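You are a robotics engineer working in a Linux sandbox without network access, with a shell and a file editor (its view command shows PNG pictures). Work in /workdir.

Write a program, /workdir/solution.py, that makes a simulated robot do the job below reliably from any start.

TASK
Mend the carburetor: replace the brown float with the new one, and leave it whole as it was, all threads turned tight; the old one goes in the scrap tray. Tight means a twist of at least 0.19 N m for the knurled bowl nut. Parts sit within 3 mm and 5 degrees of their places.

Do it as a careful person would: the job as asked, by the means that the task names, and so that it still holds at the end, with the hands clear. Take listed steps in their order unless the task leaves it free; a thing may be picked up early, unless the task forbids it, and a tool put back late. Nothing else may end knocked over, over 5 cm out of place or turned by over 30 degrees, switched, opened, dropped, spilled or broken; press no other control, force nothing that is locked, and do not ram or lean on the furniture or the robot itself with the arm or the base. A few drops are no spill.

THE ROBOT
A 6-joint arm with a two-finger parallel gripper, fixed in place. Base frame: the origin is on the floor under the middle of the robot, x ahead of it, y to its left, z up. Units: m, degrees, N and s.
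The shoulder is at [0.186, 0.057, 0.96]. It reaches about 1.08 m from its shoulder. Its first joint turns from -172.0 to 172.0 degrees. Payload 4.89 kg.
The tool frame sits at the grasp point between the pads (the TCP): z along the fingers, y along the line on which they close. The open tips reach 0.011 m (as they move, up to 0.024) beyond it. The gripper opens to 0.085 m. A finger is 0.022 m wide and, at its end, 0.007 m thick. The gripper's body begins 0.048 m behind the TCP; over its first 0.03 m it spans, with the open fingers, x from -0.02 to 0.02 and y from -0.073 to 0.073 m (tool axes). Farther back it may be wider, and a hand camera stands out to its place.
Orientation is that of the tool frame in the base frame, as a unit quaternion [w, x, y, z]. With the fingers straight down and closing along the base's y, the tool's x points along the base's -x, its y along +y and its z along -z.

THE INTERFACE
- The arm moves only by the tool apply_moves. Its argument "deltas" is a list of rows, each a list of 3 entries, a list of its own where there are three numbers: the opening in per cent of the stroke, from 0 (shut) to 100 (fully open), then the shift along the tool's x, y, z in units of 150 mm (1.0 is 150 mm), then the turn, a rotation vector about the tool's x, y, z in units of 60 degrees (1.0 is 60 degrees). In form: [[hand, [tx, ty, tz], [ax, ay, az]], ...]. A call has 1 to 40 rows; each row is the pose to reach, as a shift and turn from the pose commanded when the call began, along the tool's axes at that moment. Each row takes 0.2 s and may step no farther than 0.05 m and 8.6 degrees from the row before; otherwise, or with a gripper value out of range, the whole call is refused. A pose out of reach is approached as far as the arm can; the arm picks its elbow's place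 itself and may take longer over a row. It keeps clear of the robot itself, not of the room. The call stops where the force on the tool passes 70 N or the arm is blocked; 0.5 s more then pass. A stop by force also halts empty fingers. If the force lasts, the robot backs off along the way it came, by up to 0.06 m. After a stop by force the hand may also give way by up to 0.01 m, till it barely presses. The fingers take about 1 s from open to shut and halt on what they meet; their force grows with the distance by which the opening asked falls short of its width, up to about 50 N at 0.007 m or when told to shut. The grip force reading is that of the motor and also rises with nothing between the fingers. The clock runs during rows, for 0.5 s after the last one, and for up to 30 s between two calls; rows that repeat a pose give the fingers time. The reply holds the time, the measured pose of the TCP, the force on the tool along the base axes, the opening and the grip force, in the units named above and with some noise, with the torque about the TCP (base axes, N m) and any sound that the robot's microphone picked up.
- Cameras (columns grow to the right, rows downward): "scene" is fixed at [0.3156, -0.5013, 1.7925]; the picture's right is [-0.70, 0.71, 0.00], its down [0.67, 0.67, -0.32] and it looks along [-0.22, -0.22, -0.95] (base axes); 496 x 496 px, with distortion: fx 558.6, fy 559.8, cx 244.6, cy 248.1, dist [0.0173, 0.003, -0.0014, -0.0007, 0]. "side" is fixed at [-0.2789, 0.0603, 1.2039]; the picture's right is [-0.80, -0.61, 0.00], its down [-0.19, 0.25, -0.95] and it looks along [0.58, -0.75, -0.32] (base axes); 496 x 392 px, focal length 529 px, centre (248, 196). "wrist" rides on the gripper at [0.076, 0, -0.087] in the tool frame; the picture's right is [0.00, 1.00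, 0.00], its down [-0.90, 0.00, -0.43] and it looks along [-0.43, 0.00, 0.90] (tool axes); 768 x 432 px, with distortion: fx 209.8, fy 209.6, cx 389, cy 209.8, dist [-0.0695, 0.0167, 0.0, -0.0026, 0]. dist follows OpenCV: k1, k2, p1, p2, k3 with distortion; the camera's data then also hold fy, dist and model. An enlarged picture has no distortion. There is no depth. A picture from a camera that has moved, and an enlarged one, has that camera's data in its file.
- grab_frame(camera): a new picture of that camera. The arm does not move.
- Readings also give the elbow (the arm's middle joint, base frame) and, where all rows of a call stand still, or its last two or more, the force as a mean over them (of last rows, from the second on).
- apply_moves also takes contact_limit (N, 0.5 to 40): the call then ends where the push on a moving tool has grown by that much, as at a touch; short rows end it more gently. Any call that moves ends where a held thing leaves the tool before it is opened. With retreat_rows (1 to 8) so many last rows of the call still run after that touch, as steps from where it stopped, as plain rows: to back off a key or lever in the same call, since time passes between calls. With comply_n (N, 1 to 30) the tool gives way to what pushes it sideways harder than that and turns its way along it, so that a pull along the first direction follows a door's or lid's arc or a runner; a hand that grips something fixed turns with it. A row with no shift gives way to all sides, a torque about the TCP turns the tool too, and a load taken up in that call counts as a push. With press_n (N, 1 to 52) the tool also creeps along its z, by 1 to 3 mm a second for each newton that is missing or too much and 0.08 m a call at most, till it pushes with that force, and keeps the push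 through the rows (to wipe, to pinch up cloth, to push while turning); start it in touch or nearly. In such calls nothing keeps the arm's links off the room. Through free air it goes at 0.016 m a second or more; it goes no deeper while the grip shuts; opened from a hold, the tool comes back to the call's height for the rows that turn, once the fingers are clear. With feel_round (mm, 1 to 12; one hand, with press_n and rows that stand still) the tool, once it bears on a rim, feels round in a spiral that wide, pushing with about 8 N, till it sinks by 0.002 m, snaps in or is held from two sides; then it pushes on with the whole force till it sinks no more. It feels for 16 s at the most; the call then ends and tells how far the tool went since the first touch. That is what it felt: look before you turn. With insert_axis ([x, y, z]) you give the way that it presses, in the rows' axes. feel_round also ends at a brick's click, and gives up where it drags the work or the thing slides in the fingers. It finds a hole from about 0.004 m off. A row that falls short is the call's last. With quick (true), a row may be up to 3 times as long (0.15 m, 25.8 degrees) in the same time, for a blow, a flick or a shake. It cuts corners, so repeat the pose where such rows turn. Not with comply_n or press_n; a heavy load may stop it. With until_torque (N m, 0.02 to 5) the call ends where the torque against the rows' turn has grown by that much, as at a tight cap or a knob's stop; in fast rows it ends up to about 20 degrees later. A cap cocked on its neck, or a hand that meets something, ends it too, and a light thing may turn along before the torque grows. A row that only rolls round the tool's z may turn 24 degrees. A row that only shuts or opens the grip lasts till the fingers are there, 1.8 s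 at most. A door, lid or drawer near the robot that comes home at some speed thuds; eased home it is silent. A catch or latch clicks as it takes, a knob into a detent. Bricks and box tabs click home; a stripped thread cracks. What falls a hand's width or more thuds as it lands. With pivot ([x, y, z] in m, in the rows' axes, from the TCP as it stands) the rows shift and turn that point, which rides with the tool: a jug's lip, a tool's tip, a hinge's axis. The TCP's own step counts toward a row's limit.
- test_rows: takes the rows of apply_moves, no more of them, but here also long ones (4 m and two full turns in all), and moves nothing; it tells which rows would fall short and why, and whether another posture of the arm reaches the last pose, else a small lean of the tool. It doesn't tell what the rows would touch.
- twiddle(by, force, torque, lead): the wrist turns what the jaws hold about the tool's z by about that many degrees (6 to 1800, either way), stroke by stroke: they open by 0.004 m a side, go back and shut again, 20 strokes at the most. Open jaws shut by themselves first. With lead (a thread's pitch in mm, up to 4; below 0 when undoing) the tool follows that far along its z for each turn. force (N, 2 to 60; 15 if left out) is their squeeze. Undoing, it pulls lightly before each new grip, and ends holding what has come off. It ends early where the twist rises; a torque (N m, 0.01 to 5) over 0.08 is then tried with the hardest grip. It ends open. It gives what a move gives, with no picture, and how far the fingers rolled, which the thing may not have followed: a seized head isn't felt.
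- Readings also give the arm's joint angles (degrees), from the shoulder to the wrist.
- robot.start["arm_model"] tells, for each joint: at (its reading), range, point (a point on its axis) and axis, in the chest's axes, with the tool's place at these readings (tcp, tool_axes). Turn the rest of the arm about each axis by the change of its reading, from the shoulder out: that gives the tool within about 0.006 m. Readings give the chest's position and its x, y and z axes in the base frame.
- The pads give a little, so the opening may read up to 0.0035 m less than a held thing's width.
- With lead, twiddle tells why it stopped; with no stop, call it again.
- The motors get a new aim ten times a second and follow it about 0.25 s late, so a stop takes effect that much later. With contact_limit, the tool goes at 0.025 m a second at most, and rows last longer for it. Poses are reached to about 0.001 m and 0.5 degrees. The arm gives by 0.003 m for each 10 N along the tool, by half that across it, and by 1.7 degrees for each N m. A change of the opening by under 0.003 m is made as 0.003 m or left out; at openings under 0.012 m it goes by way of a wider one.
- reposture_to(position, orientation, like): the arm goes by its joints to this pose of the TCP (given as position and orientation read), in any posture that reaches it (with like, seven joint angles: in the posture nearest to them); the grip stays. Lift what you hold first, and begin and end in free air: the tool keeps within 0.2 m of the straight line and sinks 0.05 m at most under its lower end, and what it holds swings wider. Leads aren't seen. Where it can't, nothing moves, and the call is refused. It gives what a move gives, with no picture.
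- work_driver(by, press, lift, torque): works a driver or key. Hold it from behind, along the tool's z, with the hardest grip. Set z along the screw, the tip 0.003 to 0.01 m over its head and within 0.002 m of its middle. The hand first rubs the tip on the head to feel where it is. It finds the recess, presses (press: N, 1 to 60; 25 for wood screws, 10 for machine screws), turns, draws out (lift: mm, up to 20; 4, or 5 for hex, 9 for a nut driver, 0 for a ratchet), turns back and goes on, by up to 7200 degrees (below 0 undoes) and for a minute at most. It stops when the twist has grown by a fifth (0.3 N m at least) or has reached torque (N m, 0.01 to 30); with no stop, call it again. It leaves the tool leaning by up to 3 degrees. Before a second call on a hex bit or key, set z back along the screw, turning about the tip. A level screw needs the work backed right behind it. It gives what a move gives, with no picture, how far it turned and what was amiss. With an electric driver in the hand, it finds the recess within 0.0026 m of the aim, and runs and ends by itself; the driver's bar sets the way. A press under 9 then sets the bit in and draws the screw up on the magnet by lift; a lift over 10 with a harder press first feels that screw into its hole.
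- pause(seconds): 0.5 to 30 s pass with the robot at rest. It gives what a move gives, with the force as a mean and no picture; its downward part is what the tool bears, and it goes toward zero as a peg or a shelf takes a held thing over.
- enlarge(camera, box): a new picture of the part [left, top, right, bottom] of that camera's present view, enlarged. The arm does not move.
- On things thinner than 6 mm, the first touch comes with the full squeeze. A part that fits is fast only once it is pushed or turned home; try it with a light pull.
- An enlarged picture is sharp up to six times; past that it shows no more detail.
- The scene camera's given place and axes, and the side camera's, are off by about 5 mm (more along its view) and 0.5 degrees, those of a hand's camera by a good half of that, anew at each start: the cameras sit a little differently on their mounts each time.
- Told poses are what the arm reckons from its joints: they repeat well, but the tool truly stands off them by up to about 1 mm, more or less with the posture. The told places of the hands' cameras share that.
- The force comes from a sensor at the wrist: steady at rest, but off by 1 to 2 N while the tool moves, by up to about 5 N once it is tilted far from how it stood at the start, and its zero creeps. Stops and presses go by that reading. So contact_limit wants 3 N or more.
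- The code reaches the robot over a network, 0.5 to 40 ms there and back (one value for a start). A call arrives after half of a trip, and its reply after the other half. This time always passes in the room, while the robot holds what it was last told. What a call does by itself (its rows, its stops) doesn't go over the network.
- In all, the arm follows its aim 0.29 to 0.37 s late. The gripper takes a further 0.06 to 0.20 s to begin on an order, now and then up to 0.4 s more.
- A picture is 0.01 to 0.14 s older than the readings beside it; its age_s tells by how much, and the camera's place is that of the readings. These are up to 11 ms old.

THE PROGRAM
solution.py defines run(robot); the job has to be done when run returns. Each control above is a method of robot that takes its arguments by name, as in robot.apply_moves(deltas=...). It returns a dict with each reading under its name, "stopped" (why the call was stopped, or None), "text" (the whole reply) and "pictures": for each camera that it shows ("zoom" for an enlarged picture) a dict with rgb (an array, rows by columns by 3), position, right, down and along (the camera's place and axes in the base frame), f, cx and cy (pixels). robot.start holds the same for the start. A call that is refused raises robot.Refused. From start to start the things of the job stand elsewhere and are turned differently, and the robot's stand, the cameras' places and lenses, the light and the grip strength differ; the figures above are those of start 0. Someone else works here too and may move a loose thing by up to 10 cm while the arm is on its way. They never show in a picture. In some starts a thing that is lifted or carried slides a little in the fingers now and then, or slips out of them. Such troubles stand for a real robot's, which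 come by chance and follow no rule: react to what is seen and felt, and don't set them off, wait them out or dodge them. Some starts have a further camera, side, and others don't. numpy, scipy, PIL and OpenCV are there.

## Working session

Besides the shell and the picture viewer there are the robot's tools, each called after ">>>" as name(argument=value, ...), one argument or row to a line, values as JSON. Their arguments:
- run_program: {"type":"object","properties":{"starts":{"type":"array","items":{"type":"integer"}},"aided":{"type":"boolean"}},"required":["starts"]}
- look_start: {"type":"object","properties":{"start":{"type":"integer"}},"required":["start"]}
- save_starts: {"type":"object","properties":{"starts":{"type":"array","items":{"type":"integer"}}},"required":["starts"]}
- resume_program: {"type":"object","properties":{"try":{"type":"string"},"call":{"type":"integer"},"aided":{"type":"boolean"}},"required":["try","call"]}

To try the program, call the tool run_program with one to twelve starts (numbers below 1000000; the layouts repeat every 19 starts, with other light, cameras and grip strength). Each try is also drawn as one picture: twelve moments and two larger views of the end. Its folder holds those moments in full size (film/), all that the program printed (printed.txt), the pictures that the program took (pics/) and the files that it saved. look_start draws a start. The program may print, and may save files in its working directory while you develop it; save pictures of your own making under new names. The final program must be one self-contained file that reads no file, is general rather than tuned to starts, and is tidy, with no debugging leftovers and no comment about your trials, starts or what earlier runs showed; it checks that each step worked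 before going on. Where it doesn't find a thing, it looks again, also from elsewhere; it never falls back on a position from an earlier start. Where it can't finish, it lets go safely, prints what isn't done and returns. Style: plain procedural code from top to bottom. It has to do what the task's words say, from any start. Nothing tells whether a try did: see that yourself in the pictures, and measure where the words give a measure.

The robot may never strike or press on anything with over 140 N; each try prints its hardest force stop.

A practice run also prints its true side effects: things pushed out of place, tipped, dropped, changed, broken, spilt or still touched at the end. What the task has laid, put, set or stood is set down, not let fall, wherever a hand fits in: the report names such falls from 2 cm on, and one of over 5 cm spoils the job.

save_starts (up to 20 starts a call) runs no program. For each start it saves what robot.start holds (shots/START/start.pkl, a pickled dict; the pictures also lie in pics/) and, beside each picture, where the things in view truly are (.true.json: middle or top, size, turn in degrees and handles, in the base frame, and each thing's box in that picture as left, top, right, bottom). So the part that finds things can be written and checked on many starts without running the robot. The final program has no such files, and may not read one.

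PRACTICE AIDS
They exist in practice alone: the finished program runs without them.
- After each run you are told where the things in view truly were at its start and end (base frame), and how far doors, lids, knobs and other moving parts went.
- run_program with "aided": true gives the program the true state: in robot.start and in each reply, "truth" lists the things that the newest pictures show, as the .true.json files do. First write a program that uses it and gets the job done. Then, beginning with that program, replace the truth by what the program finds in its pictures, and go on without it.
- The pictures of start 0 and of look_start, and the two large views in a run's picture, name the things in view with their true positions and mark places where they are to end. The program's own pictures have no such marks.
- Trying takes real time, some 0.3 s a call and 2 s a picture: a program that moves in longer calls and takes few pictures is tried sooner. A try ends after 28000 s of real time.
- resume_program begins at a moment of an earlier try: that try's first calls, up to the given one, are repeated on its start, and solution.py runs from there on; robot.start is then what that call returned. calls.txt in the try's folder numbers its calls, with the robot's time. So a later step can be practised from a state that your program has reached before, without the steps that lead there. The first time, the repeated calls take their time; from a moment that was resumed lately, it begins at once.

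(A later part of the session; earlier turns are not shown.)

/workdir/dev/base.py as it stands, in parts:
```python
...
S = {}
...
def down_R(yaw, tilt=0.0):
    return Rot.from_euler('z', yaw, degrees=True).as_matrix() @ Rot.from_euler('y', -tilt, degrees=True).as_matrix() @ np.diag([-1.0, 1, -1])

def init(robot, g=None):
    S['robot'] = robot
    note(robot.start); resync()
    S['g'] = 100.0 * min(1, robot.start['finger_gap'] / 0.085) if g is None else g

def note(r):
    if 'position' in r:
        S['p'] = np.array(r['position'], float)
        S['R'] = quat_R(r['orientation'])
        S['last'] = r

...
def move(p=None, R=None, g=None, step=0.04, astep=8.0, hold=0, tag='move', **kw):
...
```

View /tmp/m.png

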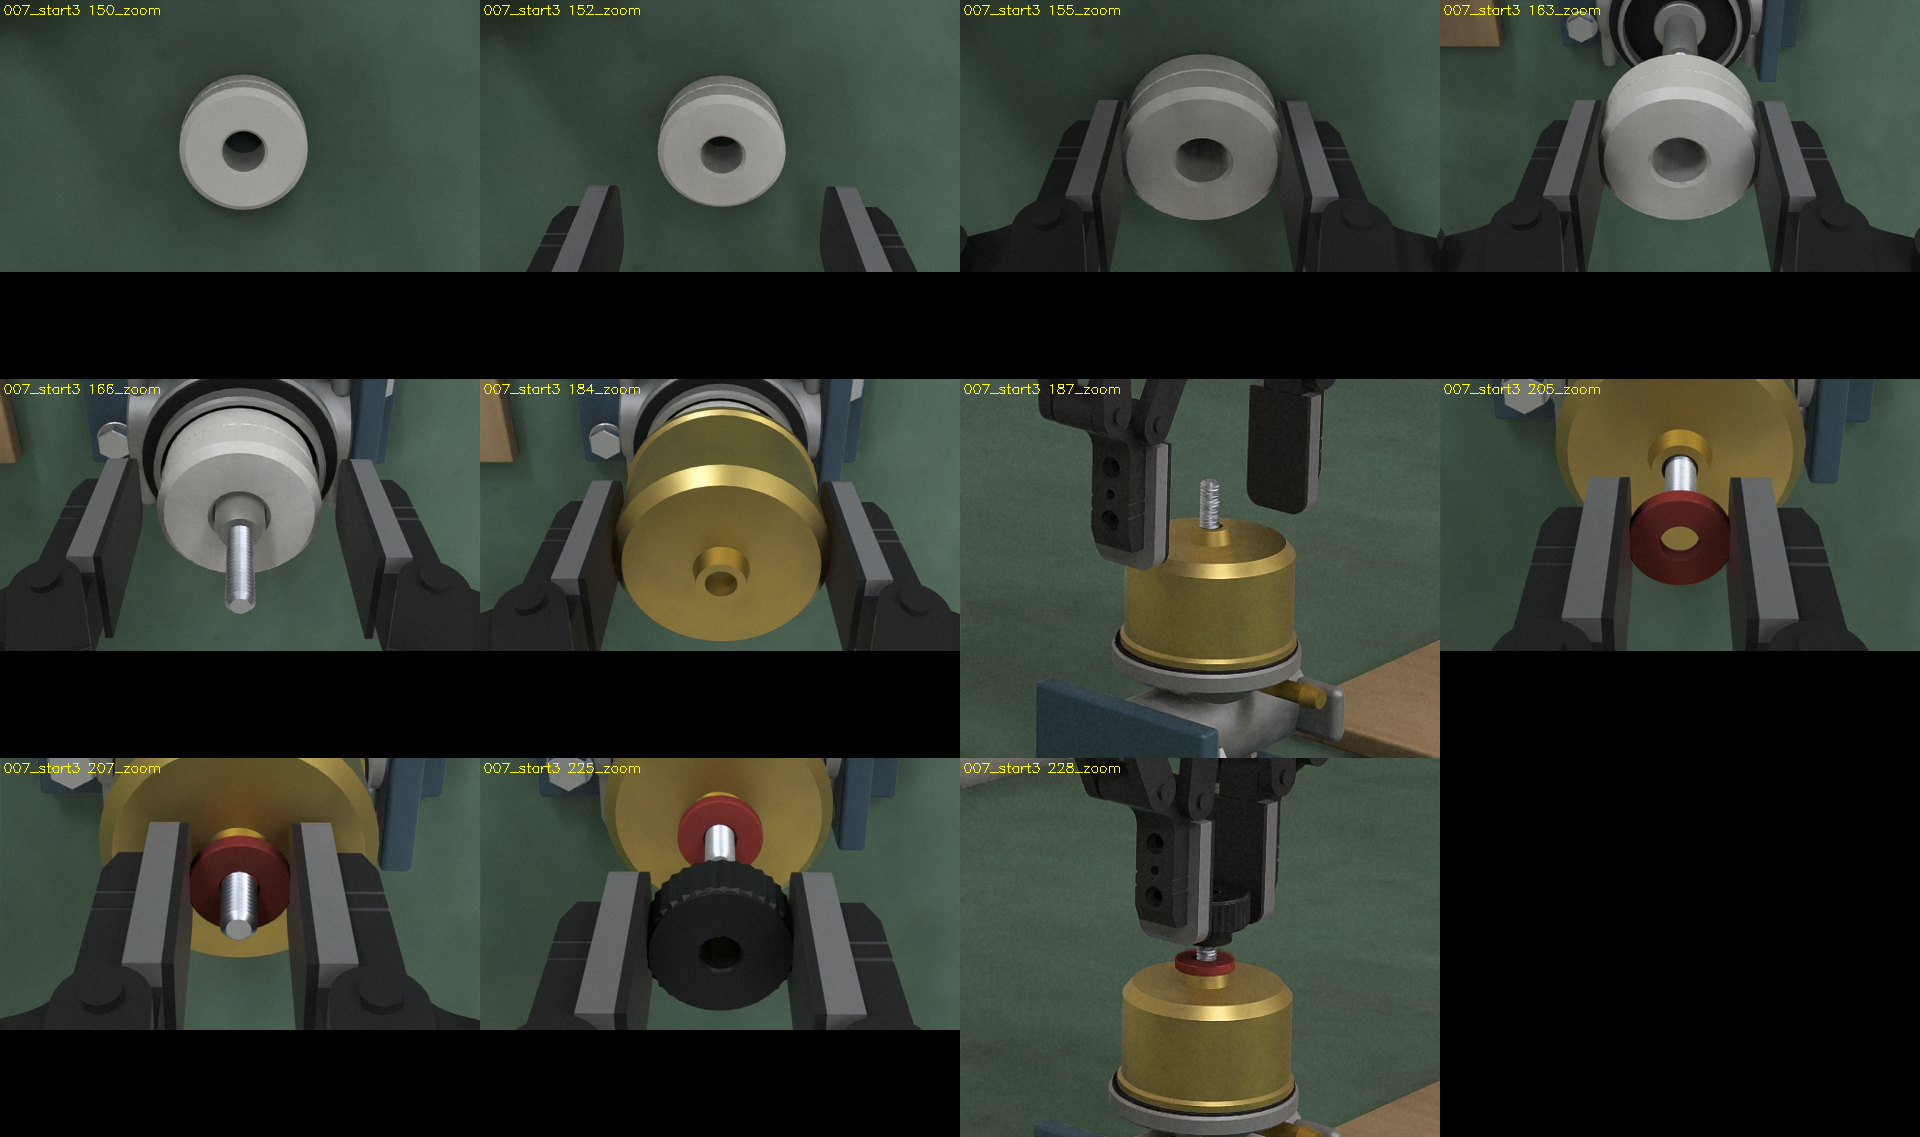

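>>> resume_program(
  try="007_start3",
  call=204,
  aided=true,
)

```text
start 3: the program ran to its end; ended at 616 s after 15 calls; force stops 0; side effects: none; picture: runs/008_start3/film.png
truly, at the start (base frame, m): new float middle [0.883, -0.028, 0.75], turned -57.0 degrees; float bowl middle [0.775, -0.07, 0.826], turned -90.0 degrees; knurled bowl nut middle [0.775, -0.07, 0.854], turned -90.0 degrees; scrap tray top [0.775, 0.19, 0.744], turned -90.0 degrees; carburetor parts board middle [0.765, -0.265, 0.752], turned -90.0 degrees
truly, at the end (base frame, m): float bowl middle [0.774, -0.07, 0.826], turned -88.0 degrees; red sealing washer middle [0.775, -0.07, 0.845], turned -92.0 degrees; knurled bowl nut middle [0.775, -0.07, 0.854], turned -115.0 degrees; brown float middle [0.775, 0.19, 0.754], turned -90.0 degrees; scrap tray top [0.775, 0.19, 0.744], turned -90.0 degrees; carburetor parts board middle [0.765, -0.264, 0.752], turned -90.0 degrees; scrap tray middle [0.775, 0.19, 0.755], turned -90.0 degrees; carburetor leaflet middle [1.138, 0.033, 0.873], turned -90.0 degrees; bearing cup middle [0.797, 0.311, 0.761], turned -90.0 degrees; tall flange nut middle [0.731, 0.311, 0.754], turned -90.0 degrees
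0.866]}
twiddle | clock: 506.0; position: [0.775, -0.0706, 0.8794]; orientation: [-0.001, -0.002, 1.0, 0.011]; wrist_force: [0.1, -0.2, 0.3]; mean force: [-0.02, -0.14, 0.16]; moment: [0.01, 0.02, 0.01]; finger_gap: 0.0376; gripper_force: 0.1; joint angles: [-16.8, 37.2, 0.0, 79.5, 116.3, 88.9, -17.1]; fingers rolled: 360.0; strokes: 4 
      {'name': 'knurled bowl nut', 'centre': [0.775, -0.07, 0.857], 'size': [0.025, 0.025, 0.015], 'yaw': -92.0, 'tilt': 0, 'foot_top_z': [0.85, 0.865]}
twiddle | clock: 535.6; position: [0.7747, -0.0706, 0.8787]; orientation: [0.0, -0.003, 1.0, 0.015]; wrist_force: [0.0, 0.0, -0.1]; mean force: [-0.06, 0.06, 0.13]; moment: [0.0, -0.01, 0.01]; finger_gap: 0.0376; gripper_force: 0.1; joint angles: [-17.0, 37.2, 0.0, 79.7, 116.3, 88.4, -17.3]; fingers rolled: 360.0; strokes: 4 
      {'name': 'knurled bowl nut', 'centre': [0.775, -0.07, 0.856], 'size': [0.025, 0.025, 0.015], 'yaw': -94.0, 'tilt': 0, 'foot_top_z': [0.849, 0.864]}
twiddle | clock: 565.6; position: [0.7751, -0.0709, 0.878]; orientation: [0.0, -0.003, 1.0, 0.02]; wrist_force: [-0.4, 0.3, -0.1]; mean force: [-0.34, 0.22, -0.19]; moment: [-0.03, -0.07, 0.01]; finger_gap: 0.0376; gripper_force: 0.0; joint angles: [-17.1, 37.3, 0.0, 79.6, 116.2, 87.9, -17.5]; fingers rolled: 360.0; strokes: 4 
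      {'name': 'knurled bowl nut', 'centre': [0.775, -0.07, 0.855], 'size': [0.025, 0.025, 0.015], 'yaw': -97.0, 'tilt': 0, 'foot_top_z': [0.848, 0.863]}
twiddle | clock: 603.2; position: [0.7755, -0.0708, 0.8774]; orientation: [0.002, -0.007, 1.0, 0.024]; wrist_force: [0.2, -0.4, -0.1]; mean force: [-0.11, -0.18, -0.08]; moment: [0.05, 0.01, 0.02]; finger_gap: 0.0372; gripper_force: 0.1; joint angles: [-17.3, 37.3, 0.0, 79.7, 116.4, 87.4, -18.2]; fingers rolled: 360.0; strokes: 5 
      {'name': 'knurled bowl nut', 'centre': [0.775, -0.07, 0.854], 'size': [0.025, 0.025, 0.015], 'yaw': -105.0, 'tilt': 0, 'foot_top_z': [0.847, 0.862]}
twiddle | clock: 615.8; position: [0.7754, -0.0706, 0.8776]; orientation: [0.001, 0.083, 0.996, 0.016]; wrist_force: [-0.6, 0.1, 0.3]; mean force: [-0.37, 0.16, 0.0]; moment: [-0.02, -0.1, 0.01]; finger_gap: 0.0372; gripper_force: 0.1; joint angles: [-17.0, 37.3, 0.0, 79.8, 116.7, 88.2, -7.5]; fingers rolled: 1.0; strokes: 2; stopped: the twist at the wrist rose to the torque asked for | stopped
      {'name': 'knurled bowl nut', 'centre': [0.775, -0.07, 0.854], 'size': [0.025, 0.025, 0.015], 'yaw': -115.0, 'tilt': 0, 'foot_top_z': [0.847, 0.862]}
```

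```bash
cd /workdir && cat runs/008_start3/printed.txt | cut -c1-330 | head -6
cat > dev/e8.py <<'E'
def run(robot):
    init(robot)
    Z = np.array([0,0,1.0])
    g = 100
    def raw(d, w=(0,0,0), n=2):
        r = robot.apply_moves(deltas=[[g, [x/150 for x in d], [x/60 for x in w]]]*n)
        note(r)
        return r
    move([0.775,-0.25,0.95], down_R(30))
    for ax in range(3):
        p0 = S['p'].copy(); out=[]
        for i in range(16):
            d = np.zeros(3); d[ax] = 0.25
            raw(d); out.append(S['R'].T@(S['p']-p0)*1000)
        for i in range(16):
            d = np.zeros(3); d[ax] = -0.25
            raw(d); out.append(S['R'].T@(S['p']-p0)*1000)
        print('axis', ax); print(np.round(np.array(out).T,1))
    for ax in range(3):
        R0 = S['R'].copy(); out=[]
        for i in range(20):
            d = np.zeros(3); d[ax] = 0.15 if i < 10 else -0.15
            raw((0,0,0), d); out.append(Rot.from_matrix(R0.T@S['R']).as_rotvec(degrees=True))
        print('rot', ax); print(np.round(np.array(out).T,1))
    print(S['last']['text'])
E
cat dev/base.py dev/e8.py > solution.py
```

```text
twiddle | clock: 446.9; position: [0.7748, -0.0703, 0.8806]; orientation: [-0.002, 0.0, 1.0, 0.003]; wrist_force: [-0.3, 0.5, 0.3]; mean force: [-0.28, 0.4, 0.31]; moment: [-0.07, -0.04, 0.01]; finger_gap: 0.0376; gripper_force: 0.1; joint angles: [-16.5, 37.1, 0.0, 79.5, 116.3, 89.6, -16.5]; fingers rolled: 360.0; strokes: 4 
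      {'name': 'knurled bowl nut', 'centre': [0.775, -0.07, 0.859], 'size': [0.025, 0.025, 0.015], 'yaw': -92.0, 'tilt': 0, 'foot_top_z': [0.852, 0.867]}
twiddle | clock: 476.6; position: [0.7754, -0.0704, 0.8798]; orientation: [-0.001, -0.004, 1.0, 0.006]; wrist_force: [-0.2, -0.3, 0.3]; mean force: [-0.48, -0.22, 0.21]; moment: [0.05, -0.04, 0.0]; finger_gap: 0.0376; gripper_force: 0.1; joint angles: [-16.6, 37.2, 0.0, 79.5, 116.4, 89.4, -17.1]; fingers rolled: 360.0; strokes: 
      {'name': 'knurled bowl nut', 'centre': [0.775, -0.07, 0.858], 'size': [0.025, 0.025, 0.015], 'yaw': -92.0, 'tilt': 0, 'foot_top_z': [0.851, 0.866]}
twiddle | clock: 506.0; position: [0.775, -0.0706, 0.8794]; orientation: [-0.001, -0.002, 1.0, 0.011]; wrist_force: [0.1, -0.2, 0.3]; mean force: [-0.02, -0.14, 0.16]; moment: [0.01, 0.02, 0.01]; finger_gap: 0.0376; gripper_force: 0.1; joint angles: [-16.8, 37.2, 0.0, 79.5, 116.3, 88.9, -17.1]; fingers rolled: 360.0; strokes: 4 
      {'name': 'knurled bowl nut', 'centre': [0.775, -0.07, 0.857], 'size': [0.025, 0.025, 0.015], 'yaw': -92.0, 'tilt': 0, 'foot_top_z': [0.85, 0.865]}
```

>>> run_program(
  starts=[3],
)

```text
start 3: the program ran to its end; ended at 162 s after 157 calls; force stops 0; side effects: none; picture: runs/009_start3/film.png
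truly, at the start (base frame, m): new float middle [0.883, -0.028, 0.75], turned -57.0 degrees; float bowl middle [0.775, -0.07, 0.826], turned -90.0 degrees; knurled bowl nut middle [0.775, -0.07, 0.854], turned -90.0 degrees; scrap tray top [0.775, 0.19, 0.744], turned -90.0 degrees; carburetor parts board middle [0.765, -0.265, 0.752], turned -90.0 degrees
truly, at the end (base frame, m): new float middle [0.883, -0.028, 0.75], turned -57.0 degrees; float bowl middle [0.775, -0.07, 0.826], turned -90.0 degrees; red sealing washer middle [0.775, -0.07, 0.845], turned -90.0 degrees; knurled bowl nut middle [0.775, -0.07, 0.854], turned -90.0 degrees; scrap tray top [0.775, 0.19, 0.744], turned -90.0 degrees; carburetor parts board middle [0.765, -0.265, 0.752], turned -90.0 degrees
2 -0.2 -0.2 -0.2 -0.2 -0.2 -0.1 -0.1 -0.1 -0.1 -0.1 -0.2 -0.2 -0.1 -0.1 -0.1 -0.1 -0.1 -0.1 -0.1 -0.2 -0.1 -0.1 -0.1]]
axis 1
[[ 0.   0.   0.  -0.8 -0.8 -0.2 -0.2 -0.2 -0.2 -0.2 -0.8 -0.8 -0.3 -0.4 -0.4 -0.4 -0.4 -0.4 -0.4 -0.4 -0.4 -0.8 -0.8 -0.1 -0.1 -0.2 -0.1 -0.1 -0.7 -0.7 -0.7  0.2]
 [ 0.   0.   0.   0.4  0.4  1.1  1.1  1.1  1.1  1.1  1.8  1.8  2.4  2.4  2.4  2.4  2.4  2.4  2.4  2.4  2.4  1.7  1.7  1.1  1.2  1.2  1.2  1.2  0.2  0.2  0.2 -0.1]
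 [ 0.   0.   0.  -0.3 -0.2 -0.4 -0.4 -0.4 -0.4 -0.4 -0.3 -0.3 -0.2 -0.2 -0.2 -0.2 -0.2 -0.2 -0.2 -0.2 -0.2 -0.3 -0.3 -0.  -0.1 -0.1 -0.1 -0.1 -0.1 -0.2 -0.2  0. ]]
axis 2
[[-0.1 -0.1 -0.1 -0.3 -0.1 -0.2 -0.3 -0.2 -0.2 -0.2 -0.3 -0.3 -0.4 -0.4 -0.4 -0.4 -0.4 -0.4 -0.4 -0.4  0.2  0.1  0.1  0.1  0.1 -0.2 -0.2 -0.2 -0.2 -0.2 -0.  -0.1]
 [-0.1 -0.1 -0.1 -0.1 -0.2 -0.1 -0.1 -0.3 -0.4 -0.4 -0.3 -0.3 -0.3 -0.3 -0.3 -0.3 -0.3 -0.3 -0.3 -0.3 -0.3 -0.3 -0.3 -0.3 -0.3 -0.3 -0.4 -0.4 -0.4 -0.4 -0.4 -0.4]
 [ 0.   0.   0.   0.7  0.7  0.7  0.7  1.5  1.7  1.7  1.7  1.7  2.7  2.6  2.7  2.6  2.6  2.6  2.6  2.7  1.6  1.6  1.6  1.6  1.6  0.5  0.5  0.5  0.5  0.5 -0.7 -0.6]]
rot 0
[[ 0.   0.   0.   0.7  0.7  0.7  0.7  0.7  1.4  1.4  1.4  1.4  0.7  0.7  0.7  0.7  0.4  0.   0.   0. ]
 [ 0.   0.   0.  -0.  -0.  -0.  -0.  -0.   0.   0.   0.   0.  -0.  -0.  -0.  -0.   0.3  0.   0.   0. ]
 [ 0.   0.   0.  -0.  -0.  -0.  -0.  -0.  -0.  -0.  -0.  -0.  -0.  -0.  -0.  -0.  -0.   0.   0.   0. ]]
rot 1
[[ 0.  -0.3 -0.1 -0.1 -0.1 -0.1 -0.  -0.  -0.  -0.  -0.  -0.  -0.  -0.4 -0.4 -0.1 -0.1 -0.1 -0.3 -0.3]
 [ 0.   0.3  0.7  0.7  0.7  0.7  1.4  1.4  1.4  1.4  1.4  1.4  1.4  1.   1.   0.7  0.7  0.7  0.3  0.3]
 [ 0.  -0.  -0.  -0.  -0.  -0.  -0.  -0.  -0.  -0.  -0.  -0.  -0.  -0.  -0.  -0.  -0.  -0.  -0.  -0. ]]
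rot 2
[[ 0.   0.3  0.3  0.3  0.3  0.4  0.4  0.4  0.3  0.3  0.3  0.3  0.3  0.3  0.3  0.3  0.4  0.4  0.4  0.3]
 [ 0.  -0.3 -0.3 -0.3 -0.3 -0.2 -0.2 -0.2 -0.3 -0.3 -0.3 -0.3 -0.3 -0.3 -0.3 -0.3 -0.2 -0.2 -0.2 -0.3]
 [ 0.   0.6  0.6  0.6  0.6  1.1  1.1  1.1  1.5  1.5  1.5  1.5  1.1  1.1  1.1  1.1  0.5  0.5  0.5  0. ]]
clock: 162.4
position: [0.7746, -0.2495, 0.9507]
orientation: [0.001, -0.26, 0.966, -0.001]
wrist_force: [0.0, -0.3, -0.2]
moment: [0.04, -0.01, 0.01]
finger_gap: 0.0852
gripper_force: 0.0
joint angles: [-29.5, 38.6, 0.0, 66.2, 105.0, 90.0, -59.5]
elbow: [0.2941, -0.124, 1.2921]
joints allow a turn about the tool's z of: [230.0, -110.0]
chest position: [0.0001, 0.0, 0.96]
chest axes: [[1.0, 0.0, 0.0], [0.0, 1.0, 0.0], [0.0, 0.0, 1.0]]
```

```bash
cd /workdir && cat > dev/e9.py <<'E'
def run(robot):
    init(robot)
    g = 100
    def raw(seq):
        rows = [[g, [x/150 for x in d], [x/60 for x in w]] for d, w in seq]
        r = robot.apply_moves(deltas=rows)
        note(r)
        return r
    O = (0,0,0)
    move([0.1,-0.70,0.98], down_R(-90))
    p0 = S['p'].copy(); R0 = S['R'].copy()
    def rep(tag):
        print(tag, np.round(R0.T@(S['p']-p0)*1000,1), np.round(Rot.from_matrix(R0.T@S['R']).as_rotvec(degrees=True),1))
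    for tag, d, w in [('z3',(0,0,-3),O),('z20',(0,0,-20),O),('x20',(20,0,0),O),('x-20',(-20,0,0),O),('y20',(0,20,0),O),('y-20',(0,-20,0),O),('yaw',O,(0,0,8)),('tilt',O,(0,3,0)),('x3',(3,0,0),O),('y3',(0,3,0),O)]:
        for k in range(3):
            raw([(d,w),(d,w),(d,w),(O,O),(O,O)]); rep(tag)
    for k in range(4):
        raw([((30,0,0),O),((30,-30,0),O),((0,-30,0),O),(O,O),(O,O)]); rep('loop')
    # reach map
    move([0.15,-0.70,0.92], down_R(-90))
    for z in (0.92, 0.78):
        print('z', z)
        for y in np.arange(-0.5,-0.96,-0.05):
            line = ''
            for x in np.arange(-0.35,0.11,0.05):
                rows = []
                for q in ([0.15,y,z],[x,y,z]):
                    rows.append([100,(S['cR'].T@(np.array(q)-S['cp'])/0.15).tolist(),[0,0,0]])
                t = robot.test_rows(deltas=rows)['text']
                line += ' B' if 'body' in t else ' R' if 'its end' in t else ' ?' if 'short' in t else ' .'
            print('%.2f'%y, line)
    print(t)
E
cat dev/base.py dev/e9.py > solution.py
```

```text
(no output)
```

>>> run_program(
  starts=[0],
)

```text
start 0: the program ran to its end; ended at 68 s after 236 calls; force stops 0; side effects: none; picture: runs/010_start0/film.png
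truly, at the start (base frame, m): new float middle [0.015, -0.598, 0.75], turned 4.0 degrees; float bowl middle [-0.02, -0.725, 0.826], turned -180.0 degrees; knurled bowl nut middle [-0.02, -0.725, 0.854], turned -180.0 degrees; scrap tray top [0.142, -0.739, 0.744], turned 57.0 degrees
truly, at the end (base frame, m): new float middle [0.015, -0.598, 0.75], turned 4.0 degrees; float bowl middle [-0.02, -0.725, 0.826], turned -180.0 degrees; red sealing washer middle [-0.02, -0.725, 0.845], turned -180.0 degrees; knurled bowl nut middle [-0.02, -0.725, 0.854], turned -180.0 degrees; scrap tray top [0.142, -0.739, 0.744], turned 57.0 degrees; scrap tray middle [0.142, -0.739, 0.755], turned 57.0 degrees; bearing cup middle [0.361, -0.747, 0.761], turned -180.0 degrees; tall flange nut middle [0.361, -0.681, 0.754], turned -180.0 degrees; bearing cup middle [0.417, -0.747, 0.761], turned -180.0 degrees; tall flange nut middle [0.417, -0.681, 0.754], turned -180.0 degrees; carburetor leaflet middle [0.116, -1.034, 0.873], turned 165.0 degrees; joint parts board middle [0.445, -0.715, 0.747], turned -180.0 degrees; bearing cup middle [0.473, -0.747, 0.761], turned -180.0 degrees; tall flange nut middle [0.473, -0.681, 0.754], turned -180.0 degrees; carburetor parts board middle [-0.215, -0.715, 0.752], turned -180.0 degrees; bearing cup middle [0.529, -0.747, 0.761], turned -180.0 degrees
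2]; wrist_force: [-0.4, -0.7, 0.7]; moment: [0.12, -0.01, -0.03]; finger_gap: 0.0851; gripper_force: 0.1; joint angles: [-97.8, 29.9, 0.0, 75.8, 105.5, 89.9, -7.9] 
z3 [0.2 0.  0.1] [ 0.  -0.2 -0. ]
z3 [0.2 0.  0. ] [ 0.  -0.2 -0. ]
z3 [ 0.2  0.  -0.1] [ 0.  -0.2 -0. ]
z20 [-0.1 -0.1 -0.3] [ 0.  -0.2 -0. ]
z20 [-0.1 -0.1 -0.5] [ 0.  -0.2 -0. ]
z20 [-0.1 -0.1 -0.2] [ 0.  -0.2 -0. ]
x20 [-0.1 -0.1  0.2] [-0.1 -0.1 -0. ]
x20 [ 0.  -0.1 -0.1] [-0.1 -0.1 -0. ]
x20 [0.2 0.3 0.1] [-0.1 -0.1 -0. ]
x-20 [ 0.3 -0.2 -0.2] [ 0.  -0.2 -0. ]
x-20 [ 0.1  0.2 -0.8] [ 0.  -0.2 -0. ]
x-20 [ 0.4  0.1 -0.7] [ 0.  -0.2 -0. ]
y20 [ 0.2  0.4 -0.5] [ 0.  -0.2 -0. ]
y20 [-0.1  0.1 -0.5] [ 0.  -0.2 -0. ]
y20 [ 0.  -0.2 -0.3] [ 0.  -0.2 -0. ]
y-20 [ 0.   0.  -0.4] [ 0.  -0.2 -0. ]
y-20 [-0.1  0.5 -0.5] [ 0.  -0.2 -0. ]
y-20 [-0.1  0.3 -0.6] [ 0.  -0.2 -0. ]
yaw [-0.2  0.3 -0.6] [-0.  -0.2  0.3]
yaw [-0.2  0.2 -0.7] [ 0.  -0.2 -0. ]
yaw [-0.4  0.1 -0.2] [ 0.  -0.2 -0. ]
tilt [ 0.   0.1 -0.5] [-0.1 -0.2  0.2]
tilt [ 0.1  0.1 -0.6] [ 0.1 -0.2  0.2]
tilt [ 0.7 -0.2 -0.5] [ 0.1 -0.4  0.2]
x3 [ 0.4 -0.2 -0.4] [ 0.1 -0.4  0.2]
x3 [ 0.5 -0.2 -0.1] [ 0.1 -0.4  0.2]
x3 [ 0.3 -0.2 -0.2] [ 0.1 -0.4  0.2]
y3 [ 0.3 -0.3 -0.2] [ 0.1 -0.4  0.2]
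y3 [ 0.3 -0.2 -0.3] [ 0.1 -0.4  0.2]
y3 [ 0.2 -0.2 -0.4] [ 0.1 -0.4  0.2]
loop [-0.  -0.1  0.1] [ 0.2 -0.2  0.2]
loop [ 0.   0.  -0.1] [ 0.2 -0.3  0. ]
loop [0.4 0.1 0.1] [ 0.2 -0.2  0.2]
loop [ 0.2  0.2 -0.5] [ 0.2 -0.3  0. ]
move | clock: 63.0; position: [0.1497, -0.7, 0.92]; orientation: [-0.001, 0.707, 0.707, -0.001]; wrist_force: [0.4, -0.4, 0.4]; moment: [0.05, 0.08, 0.0]; finger_gap: 0.0851; gripper_force: 0.1; joint angles: [-93.6, 33.1, 0.0, 80.0, 113.1, 90.1, -3.6] 
z 0.92
-0.50  B B B B B B B . . .
-0.55  B B B B B B B . . .
-0.60  B B B B B B B . . .
-0.65  B B B B B B B . . .
-0.70  B B B B B B . . . .
-0.75  . . . . . . . . . .
-0.80  . . . . . . . . . .
-0.85  R R . . . . . . . .
-0.90  R R R R R R R . . .
-0.95  R R R R R R R R R R
z 0.78
-0.50  B B B B B B B B . .
-0.55  B B B B B B B . . .
-0.60  B B B B B B B . . .
-0.65  B B B B B . . . . .
-0.70  . . . . . . . . . .
-0.75  . . . . . . . . . .
-0.80  . . . . . . . . . .
-0.85  R . . . . . . . . .
-0.90  R R R R . . . . . .
-0.95  R R R R R R R R R R
would fall short: row 1, 2 (row 1: joint 3 at its end (1 is at the shoulder); short by 0.035 m and 0.0 degrees; no clear posture reaches the last pose from here; it does with the tool turned by [-21.0, -21.0, 0.0] degrees about the base axes)
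```

```bash
cd /workdir && cat runs/010_start0/printed.txt | cut -c1-200
```

```text
move | clock: 3.2; position: [0.0998, -0.7002, 0.9796]; orientation: [-0.001, 0.706, 0.708, 0.002]; wrist_force: [-0.4, -0.7, 0.7]; moment: [0.12, -0.01, -0.03]; finger_gap: 0.0851; gripper_force: 0.1
z3 [0.2 0.  0.1] [ 0.  -0.2 -0. ]
z3 [0.2 0.  0. ] [ 0.  -0.2 -0. ]
z3 [ 0.2  0.  -0.1] [ 0.  -0.2 -0. ]
z20 [-0.1 -0.1 -0.3] [ 0.  -0.2 -0. ]
z20 [-0.1 -0.1 -0.5] [ 0.  -0.2 -0. ]
z20 [-0.1 -0.1 -0.2] [ 0.  -0.2 -0. ]
x20 [-0.1 -0.1  0.2] [-0.1 -0.1 -0. ]
x20 [ 0.  -0.1 -0.1] [-0.1 -0.1 -0. ]
x20 [0.2 0.3 0.1] [-0.1 -0.1 -0. ]
x-20 [ 0.3 -0.2 -0.2] [ 0.  -0.2 -0. ]
x-20 [ 0.1  0.2 -0.8] [ 0.  -0.2 -0. ]
x-20 [ 0.4  0.1 -0.7] [ 0.  -0.2 -0. ]
y20 [ 0.2  0.4 -0.5] [ 0.  -0.2 -0. ]
y20 [-0.1  0.1 -0.5] [ 0.  -0.2 -0. ]
y20 [ 0.  -0.2 -0.3] [ 0.  -0.2 -0. ]
y-20 [ 0.   0.  -0.4] [ 0.  -0.2 -0. ]
y-20 [-0.1  0.5 -0.5] [ 0.  -0.2 -0. ]
y-20 [-0.1  0.3 -0.6] [ 0.  -0.2 -0. ]
yaw [-0.2  0.3 -0.6] [-0.  -0.2  0.3]
yaw [-0.2  0.2 -0.7] [ 0.  -0.2 -0. ]
yaw [-0.4  0.1 -0.2] [ 0.  -0.2 -0. ]
tilt [ 0.   0.1 -0.5] [-0.1 -0.2  0.2]
tilt [ 0.1  0.1 -0.6] [ 0.1 -0.2  0.2]
tilt [ 0.7 -0.2 -0.5] [ 0.1 -0.4  0.2]
x3 [ 0.4 -0.2 -0.4] [ 0.1 -0.4  0.2]
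x3 [ 0.5 -0.2 -0.1] [ 0.1 -0.4  0.2]
x3 [ 0.3 -0.2 -0.2] [ 0.1 -0.4  0.2]
y3 [ 0.3 -0.3 -0.2] [ 0.1 -0.4  0.2]
y3 [ 0.3 -0.2 -0.3] [ 0.1 -0.4  0.2]
y3 [ 0.2 -0.2 -0.4] [ 0.1 -0.4  0.2]
loop [-0.  -0.1  0.1] [ 0.2 -0.2  0.2]
loop [ 0.   0.  -0.1] [ 0.2 -0.3  0. ]
loop [0.4 0.1 0.1] [ 0.2 -0.2  0.2]
loop [ 0.2  0.2 -0.5] [ 0.2 -0.3  0. ]
move | clock: 63.0; position: [0.1497, -0.7, 0.92]; orientation: [-0.001, 0.707, 0.707, -0.001]; wrist_force: [0.4, -0.4, 0.4]; moment: [0.05, 0.08, 0.0]; finger_gap: 0.0851; gripper_force: 0.1; joint
z 0.92
-0.50  B B B B B B B . . .
-0.55  B B B B B B B . . .
-0.60  B B B B B B B . . .
-0.65  B B B B B B B . . .
-0.70  B B B B B B . . . .
-0.75  . . . . . . . . . .
-0.80  . . . . . . . . . .
-0.85  R R . . . . . . . .
-0.90  R R R R R R R . . .
-0.95  R R R R R R R R R R
z 0.78
-0.50  B B B B B B B B . .
-0.55  B B B B B B B . . .
-0.60  B B B B B B B . . .
-0.65  B B B B B . . . . .
-0.70  . . . . . . . . . .
-0.75  . . . . . . . . . .
-0.80  . . . . . . . . . .
-0.85  R . . . . . . . . .
-0.90  R R R R . . . . . .
-0.95  R R R R R R R R R R
would fall short: row 1, 2 (row 1: joint 3 at its end (1 is at the shoulder); short by 0.035 m and 0.0 degrees; no clear posture reaches the last pose from here; it does with the tool turned by [-21.0
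```

```bash
cd /workdir && cat > dev/e10.py <<'E'
def run(robot):
    init(robot, 0)
    def roll(a):
        r = robot.apply_moves(deltas=[[0,[0,0,0],[0,0,a/60]]]*3)
        y = [t['yaw'] for t in r['truth'] if 'bowl nut' in t['name']]
        print(a, r['joint angles'][-1], r['moment'], r['wrist_force'], y, r['stopped'], r.get('sound'), [l for l in r['text'].split('\n') if 'hear' in l or 'sound' in l or 'crack' in l])
        return r
    for i in range(22): roll(-2)
    for i in range(45): roll(3)
    print(robot.pause(seconds=0.5)['text'])
E
cat dev/base.py dev/e10.py > solution.py
```

```text
(no output)
```

>>> resume_program(
  try="003_start3",
  call=14,
  aided=true,
)

```text
start 3: the program ran to its end; ended at 92 s after 68 calls; force stops 0; side effects: cb nut is still touched; picture: runs/011_start3/film.png
truly, at the start (base frame, m): new float middle [0.883, -0.028, 0.75], turned -57.0 degrees; float bowl middle [0.775, -0.07, 0.826], turned -90.0 degrees; knurled bowl nut middle [0.775, -0.07, 0.854], turned -90.0 degrees; scrap tray top [0.775, 0.19, 0.744], turned -90.0 degrees; carburetor parts board middle [0.765, -0.265, 0.752], turned -90.0 degrees
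truly, at the end (base frame, m): new float middle [0.883, -0.028, 0.75], turned -57.0 degrees; float bowl middle [0.775, -0.07, 0.826], turned -90.0 degrees; red sealing washer middle [0.775, -0.07, 0.845], turned -90.0 degrees; knurled bowl nut middle [0.775, -0.07, 0.854], turned -123.0 degrees; scrap tray top [0.775, 0.19, 0.744], turned -90.0 degrees; carburetor parts board middle [0.765, -0.265, 0.752], turned -90.0 degrees; scrap tray middle [0.775, 0.19, 0.755], turned -90.0 degrees; carburetor leaflet middle [1.138, 0.033, 0.873], turned -90.0 degrees; bearing cup middle [0.797, 0.311, 0.761], turned -90.0 degrees; tall flange nut middle [0.731, 0.311, 0.754], turned -90.0 degrees
, 0.09] [0.7, -0.5, 0.5] [-88.0] None None []
3 -15.4 [-0.18, 0.0, 0.1] [-0.1, -0.1, 0.2] [-91.0] None None []
3 -12.6 [-0.17, 0.01, 0.09] [0.5, 0.0, -0.1] [-94.0] None None []
3 -9.7 [-0.02, -0.03, 0.14] [0.3, 0.4, 0.1] [-96.0] None None []
3 -6.7 [-0.07, 0.05, 0.23] [-0.4, -1.1, 0.6] [-99.0] None None []
3 -3.6 [0.1, -0.05, 0.15] [0.3, 0.2, 0.2] [-101.0] None None []
3 -0.6 [-0.24, -0.01, 0.12] [0.3, 0.4, 0.3] [-101.0] None None []
3 2.4 [-0.16, -0.01, 0.08] [0.4, 0.8, 0.5] [-101.0] None None []
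3 5.4 [0.12, 0.02, 0.01] [-0.1, -0.9, 0.8] [-101.0] None None []
3 8.5 [0.16, -0.1, 0.12] [-0.7, -0.3, 0.2] [-101.0] None None []
3 11.5 [-0.03, -0.03, 0.17] [-0.1, 0.8, 0.7] [-103.0] None None []
3 14.2 [0.04, -0.07, 0.16] [-0.7, 0.7, 0.9] [-105.0] None None []
3 17.2 [0.09, -0.12, 0.18] [-1.2, 0.5, 1.0] [-107.0] None None []
3 20.2 [0.04, 0.04, 0.2] [-1.4, -1.1, 1.3] [-110.0] None None []
3 23.2 [0.03, 0.06, 0.32] [-0.6, -1.3, 0.5] [-112.0] None None []
3 26.2 [0.01, 0.03, 0.29] [-1.0, -0.7, 1.0] [-114.0] None None []
3 28.9 [-0.14, 0.03, 0.32] [1.0, -0.1, 0.1] [-116.0] None None []
3 32.1 [-0.11, 0.07, 0.39] [1.2, -0.6, 0.0] [-119.0] None None []
3 35.3 [-0.08, 0.02, 0.31] [1.4, -0.5, 0.0] [-120.0] None None []
3 38.2 [-0.02, 0.08, 0.25] [-0.3, -0.5, 0.5] [-120.0] None None []
3 41.1 [-0.12, 0.16, 0.26] [1.3, 0.1, 0.1] [-120.0] None None []
3 44.1 [-0.08, 0.06, 0.24] [0.6, 0.4, 0.6] [-121.0] None None []
3 47.3 [-0.04, 0.07, 0.17] [0.9, -1.0, 0.3] [-121.0] None None []
3 50.3 [-0.03, 0.07, 0.16] [0.5, -0.2, 0.7] [-121.0] None None []
3 53.3 [0.0, 0.01, 0.1] [0.3, -0.4, 0.3] [-121.0] None None []
3 56.3 [-0.15, 0.03, 0.03] [0.6, 0.7, 0.2] [-121.0] None None []
3 59.6 [0.06, 0.05, 0.14] [-1.0, -0.4, -0.1] [-121.0] None None []
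3 62.1 [-0.06, -0.14, 0.26] [0.4, -0.4, 0.1] [-121.0] None None []
3 65.3 [0.02, 0.01, 0.34] [-2.1, 0.8, 0.3] [-122.0] None None []
3 67.9 [-0.04, -0.17, 0.29] [-2.2, 1.1, 0.1] [-122.0] None None []
3 71.2 [-0.05, -0.12, 0.29] [0.3, -0.2, 0.4] [-123.0] None None []
3 74.3 [-0.02, -0.1, 0.24] [-1.8, 0.3, -0.3] [-123.0] None None []
clock: 91.6
position: [0.7749, -0.0702, 0.8744]
orientation: [0.0, 0.711, 0.703, -0.001]
wrist_force: [-0.1, 0.2, -0.5]
mean force: [-0.58, 0.09, -0.43]
moment: [0.05, 0.08, 0.16]
finger_gap: 0.0248
gripper_force: 42.3
joint angles: [-16.3, 37.4, 0.0, 80.1, 117.5, 90.2, 74.4]
elbow: [0.3099, -0.0659, 1.298]
chest position: [0.0002, 0.0, 0.96]
chest axes: [[1.0, 0.0, -0.0001], [0.0, 1.0, 0.0], [0.0001, 0.0, 1.0]]
```

```bash
cd /workdir && cat runs/011_start3/printed.txt | cut -c1-200
```

```text
-2 -18.3 [-0.02, -0.07, -0.04] [-0.2, 1.5, 0.8] [-88.0] None None []
-2 -20.4 [-0.09, -0.05, -0.03] [-0.4, 1.9, 0.9] [-86.0] None None []
-2 -22.4 [-0.12, -0.04, -0.03] [-0.2, 1.0, 0.1] [-84.0] None None []
-2 -24.4 [-0.23, -0.06, 0.0] [-0.1, 0.6, 0.3] [-82.0] None None []
-2 -26.1 [0.06, 0.03, -0.05] [0.3, -0.6, 0.0] [-80.0] None None []
-2 -28.3 [0.03, 0.03, -0.05] [0.1, -0.3, 0.2] [-78.0] None None []
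-2 -30.3 [-0.01, -0.06, -0.02] [-0.4, 0.2, 0.4] [-76.0] None None []
-2 -32.3 [-0.01, 0.05, -0.02] [0.4, 0.1, 0.2] [-74.0] None None []
-2 -34.2 [-0.02, 0.03, -0.01] [0.2, 0.2, 0.5] [-72.0] None None []
-2 -36.3 [0.01, -0.02, -0.01] [-0.1, 0.0, 0.1] [-70.0] None None []
-2 -38.4 [0.01, -0.01, -0.01] [-0.1, 0.0, 0.2] [-68.0] None None []
-2 -40.2 [-0.08, -0.01, -0.01] [-0.1, 0.5, 0.2] [-66.0] None None []
-2 -42.1 [0.01, 0.02, -0.02] [0.1, 0.0, 0.6] [-64.0] None None []
-2 -44.1 [-0.01, -0.05, 0.0] [-0.3, 0.1, 0.3] [-62.0] None None []
-2 -46.2 [-0.03, -0.05, -0.02] [-0.4, 0.3, 0.4] [-60.0] None None []
-2 -48.3 [0.01, -0.06, -0.02] [-0.5, 0.0, 0.4] [-58.0] None None []
-2 -50.2 [-0.06, 0.05, -0.01] [0.2, 0.5, 0.6] [-56.0] None None []
-2 -52.3 [-0.04, -0.02, -0.01] [0.0, 0.2, -0.1] [-54.0] None None []
-2 -54.2 [-0.04, -0.11, 0.0] [-0.5, 1.0, -0.1] [-52.0] None None []
-2 -56.3 [-0.03, -0.05, -0.02] [0.8, 2.9, 0.3] [-50.0] None None []
-2 -58.3 [-0.06, -0.16, -0.01] [0.1, 2.9, 0.5] [-48.0] None None []
-2 -60.5 [0.0, -0.05, 0.0] [1.2, 2.6, 0.4] [-46.0] None None []
3 -57.3 [0.01, 0.0, 0.03] [-0.1, 0.2, 0.8] [-49.0] None None []
3 -54.5 [0.03, -0.02, 0.04] [1.2, 2.2, 0.1] [-52.0] None None []
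3 -51.3 [0.0, -0.11, 0.02] [0.6, 2.9, 0.4] [-55.0] None None []
3 -48.5 [0.0, -0.01, 0.01] [0.1, 0.2, 0.4] [-58.0] None None []
3 -45.4 [0.03, -0.03, 0.03] [-0.1, -0.3, 0.0] [-61.0] None None []
3 -42.2 [-0.02, 0.02, 0.04] [0.2, -0.1, -0.3] [-64.0] None None []
3 -39.4 [-0.01, -0.02, 0.03] [-0.2, -0.1, 0.3] [-67.0] None None []
3 -36.2 [0.02, 0.07, 0.04] [0.5, -0.3, 0.3] [-70.0] None None []
3 -33.4 [0.06, -0.02, 0.04] [0.0, -0.5, 0.7] [-73.0] None None []
3 -30.3 [-0.01, -0.05, 0.05] [-0.3, -0.1, 0.1] [-76.0] None None []
3 -27.2 [0.03, -0.02, 0.06] [-0.1, -0.5, 0.1] [-79.0] None None []
3 -24.5 [0.01, 0.07, 0.07] [0.4, -0.3, 0.5] [-82.0] None None []
3 -21.5 [-0.02, 0.01, 0.07] [0.0, -0.1, 0.0] [-85.0] None None []
3 -18.5 [0.04, 0.1, 0.09] [0.7, -0.5, 0.5] [-88.0] None None []
3 -15.4 [-0.18, 0.0, 0.1] [-0.1, -0.1, 0.2] [-91.0] None None []
3 -12.6 [-0.17, 0.01, 0.09] [0.5, 0.0, -0.1] [-94.0] None None []
3 -9.7 [-0.02, -0.03, 0.14] [0.3, 0.4, 0.1] [-96.0] None None []
3 -6.7 [-0.07, 0.05, 0.23] [-0.4, -1.1, 0.6] [-99.0] None None []
3 -3.6 [0.1, -0.05, 0.15] [0.3, 0.2, 0.2] [-101.0] None None []
3 -0.6 [-0.24, -0.01, 0.12] [0.3, 0.4, 0.3] [-101.0] None None []
3 2.4 [-0.16, -0.01, 0.08] [0.4, 0.8, 0.5] [-101.0] None None []
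3 5.4 [0.12, 0.02, 0.01] [-0.1, -0.9, 0.8] [-101.0] None None []
3 8.5 [0.16, -0.1, 0.12] [-0.7, -0.3, 0.2] [-101.0] None None []
3 11.5 [-0.03, -0.03, 0.17] [-0.1, 0.8, 0.7] [-103.0] None None []
3 14.2 [0.04, -0.07, 0.16] [-0.7, 0.7, 0.9] [-105.0] None None []
3 17.2 [0.09, -0.12, 0.18] [-1.2, 0.5, 1.0] [-107.0] None None []
3 20.2 [0.04, 0.04, 0.2] [-1.4, -1.1, 1.3] [-110.0] None None []
3 23.2 [0.03, 0.06, 0.32] [-0.6, -1.3, 0.5] [-112.0] None None []
3 26.2 [0.01, 0.03, 0.29] [-1.0, -0.7, 1.0] [-114.0] None None []
3 28.9 [-0.14, 0.03, 0.32] [1.0, -0.1, 0.1] [-116.0] None None []
3 32.1 [-0.11, 0.07, 0.39] [1.2, -0.6, 0.0] [-119.0] None None []
3 35.3 [-0.08, 0.02, 0.31] [1.4, -0.5, 0.0] [-120.0] None None []
3 38.2 [-0.02, 0.08, 0.25] [-0.3, -0.5, 0.5] [-120.0] None None []
3 41.1 [-0.12, 0.16, 0.26] [1.3, 0.1, 0.1] [-120.0] None None []
3 44.1 [-0.08, 0.06, 0.24] [0.6, 0.4, 0.6] [-121.0] None None []
3 47.3 [-0.04, 0.07, 0.17] [0.9, -1.0, 0.3] [-121.0] None None []
3 50.3 [-0.03, 0.07, 0.16] [0.5, -0.2, 0.7] [-121.0] None None []
3 53.3 [0.0, 0.01, 0.1] [0.3, -0.4, 0.3] [-121.0] None None []
3 56.3 [-0.15, 0.03, 0.03] [0.6, 0.7, 0.2] [-121.0] None None []
3 59.6 [0.06, 0.05, 0.14] [-1.0, -0.4, -0.1] [-121.0] None None []
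3 62.1 [-0.06, -0.14, 0.26] [0.4, -0.4, 0.1] [-121.0] None None []
3 65.3 [0.02, 0.01, 0.34] [-2.1, 0.8, 0.3] [-122.0] None None []
3 67.9 [-0.04, -0.17, 0.29] [-2.2, 1.1, 0.1] [-122.0] None None []
3 71.2 [-0.05, -0.12, 0.29] [0.3, -0.2, 0.4] [-123.0] None None []
3 74.3 [-0.02, -0.1, 0.24] [-1.8, 0.3, -0.3] [-123.0] None None []
clock: 91.6
position: [0.7749, -0.0702, 0.8744]
orientation: [0.0, 0.711, 0.703, -0.001]
wrist_force: [-0.1, 0.2, -0.5]
mean force: [-0.58, 0.09, -0.43]
moment: [0.05, 0.08, 0.16]
finger_gap: 0.0248
gripper_force: 42.3
joint angles: [-16.3, 37.4, 0.0, 80.1, 117.5, 90.2, 74.4]
elbow: [0.3099, -0.0659, 1.298]
chest position: [0.0002, 0.0, 0.96]
chest axes: [[1.0, 0.0, -0.0001], [0.0, 1.0, 0.0], [0.0001, 0.0, 1.0]]
```

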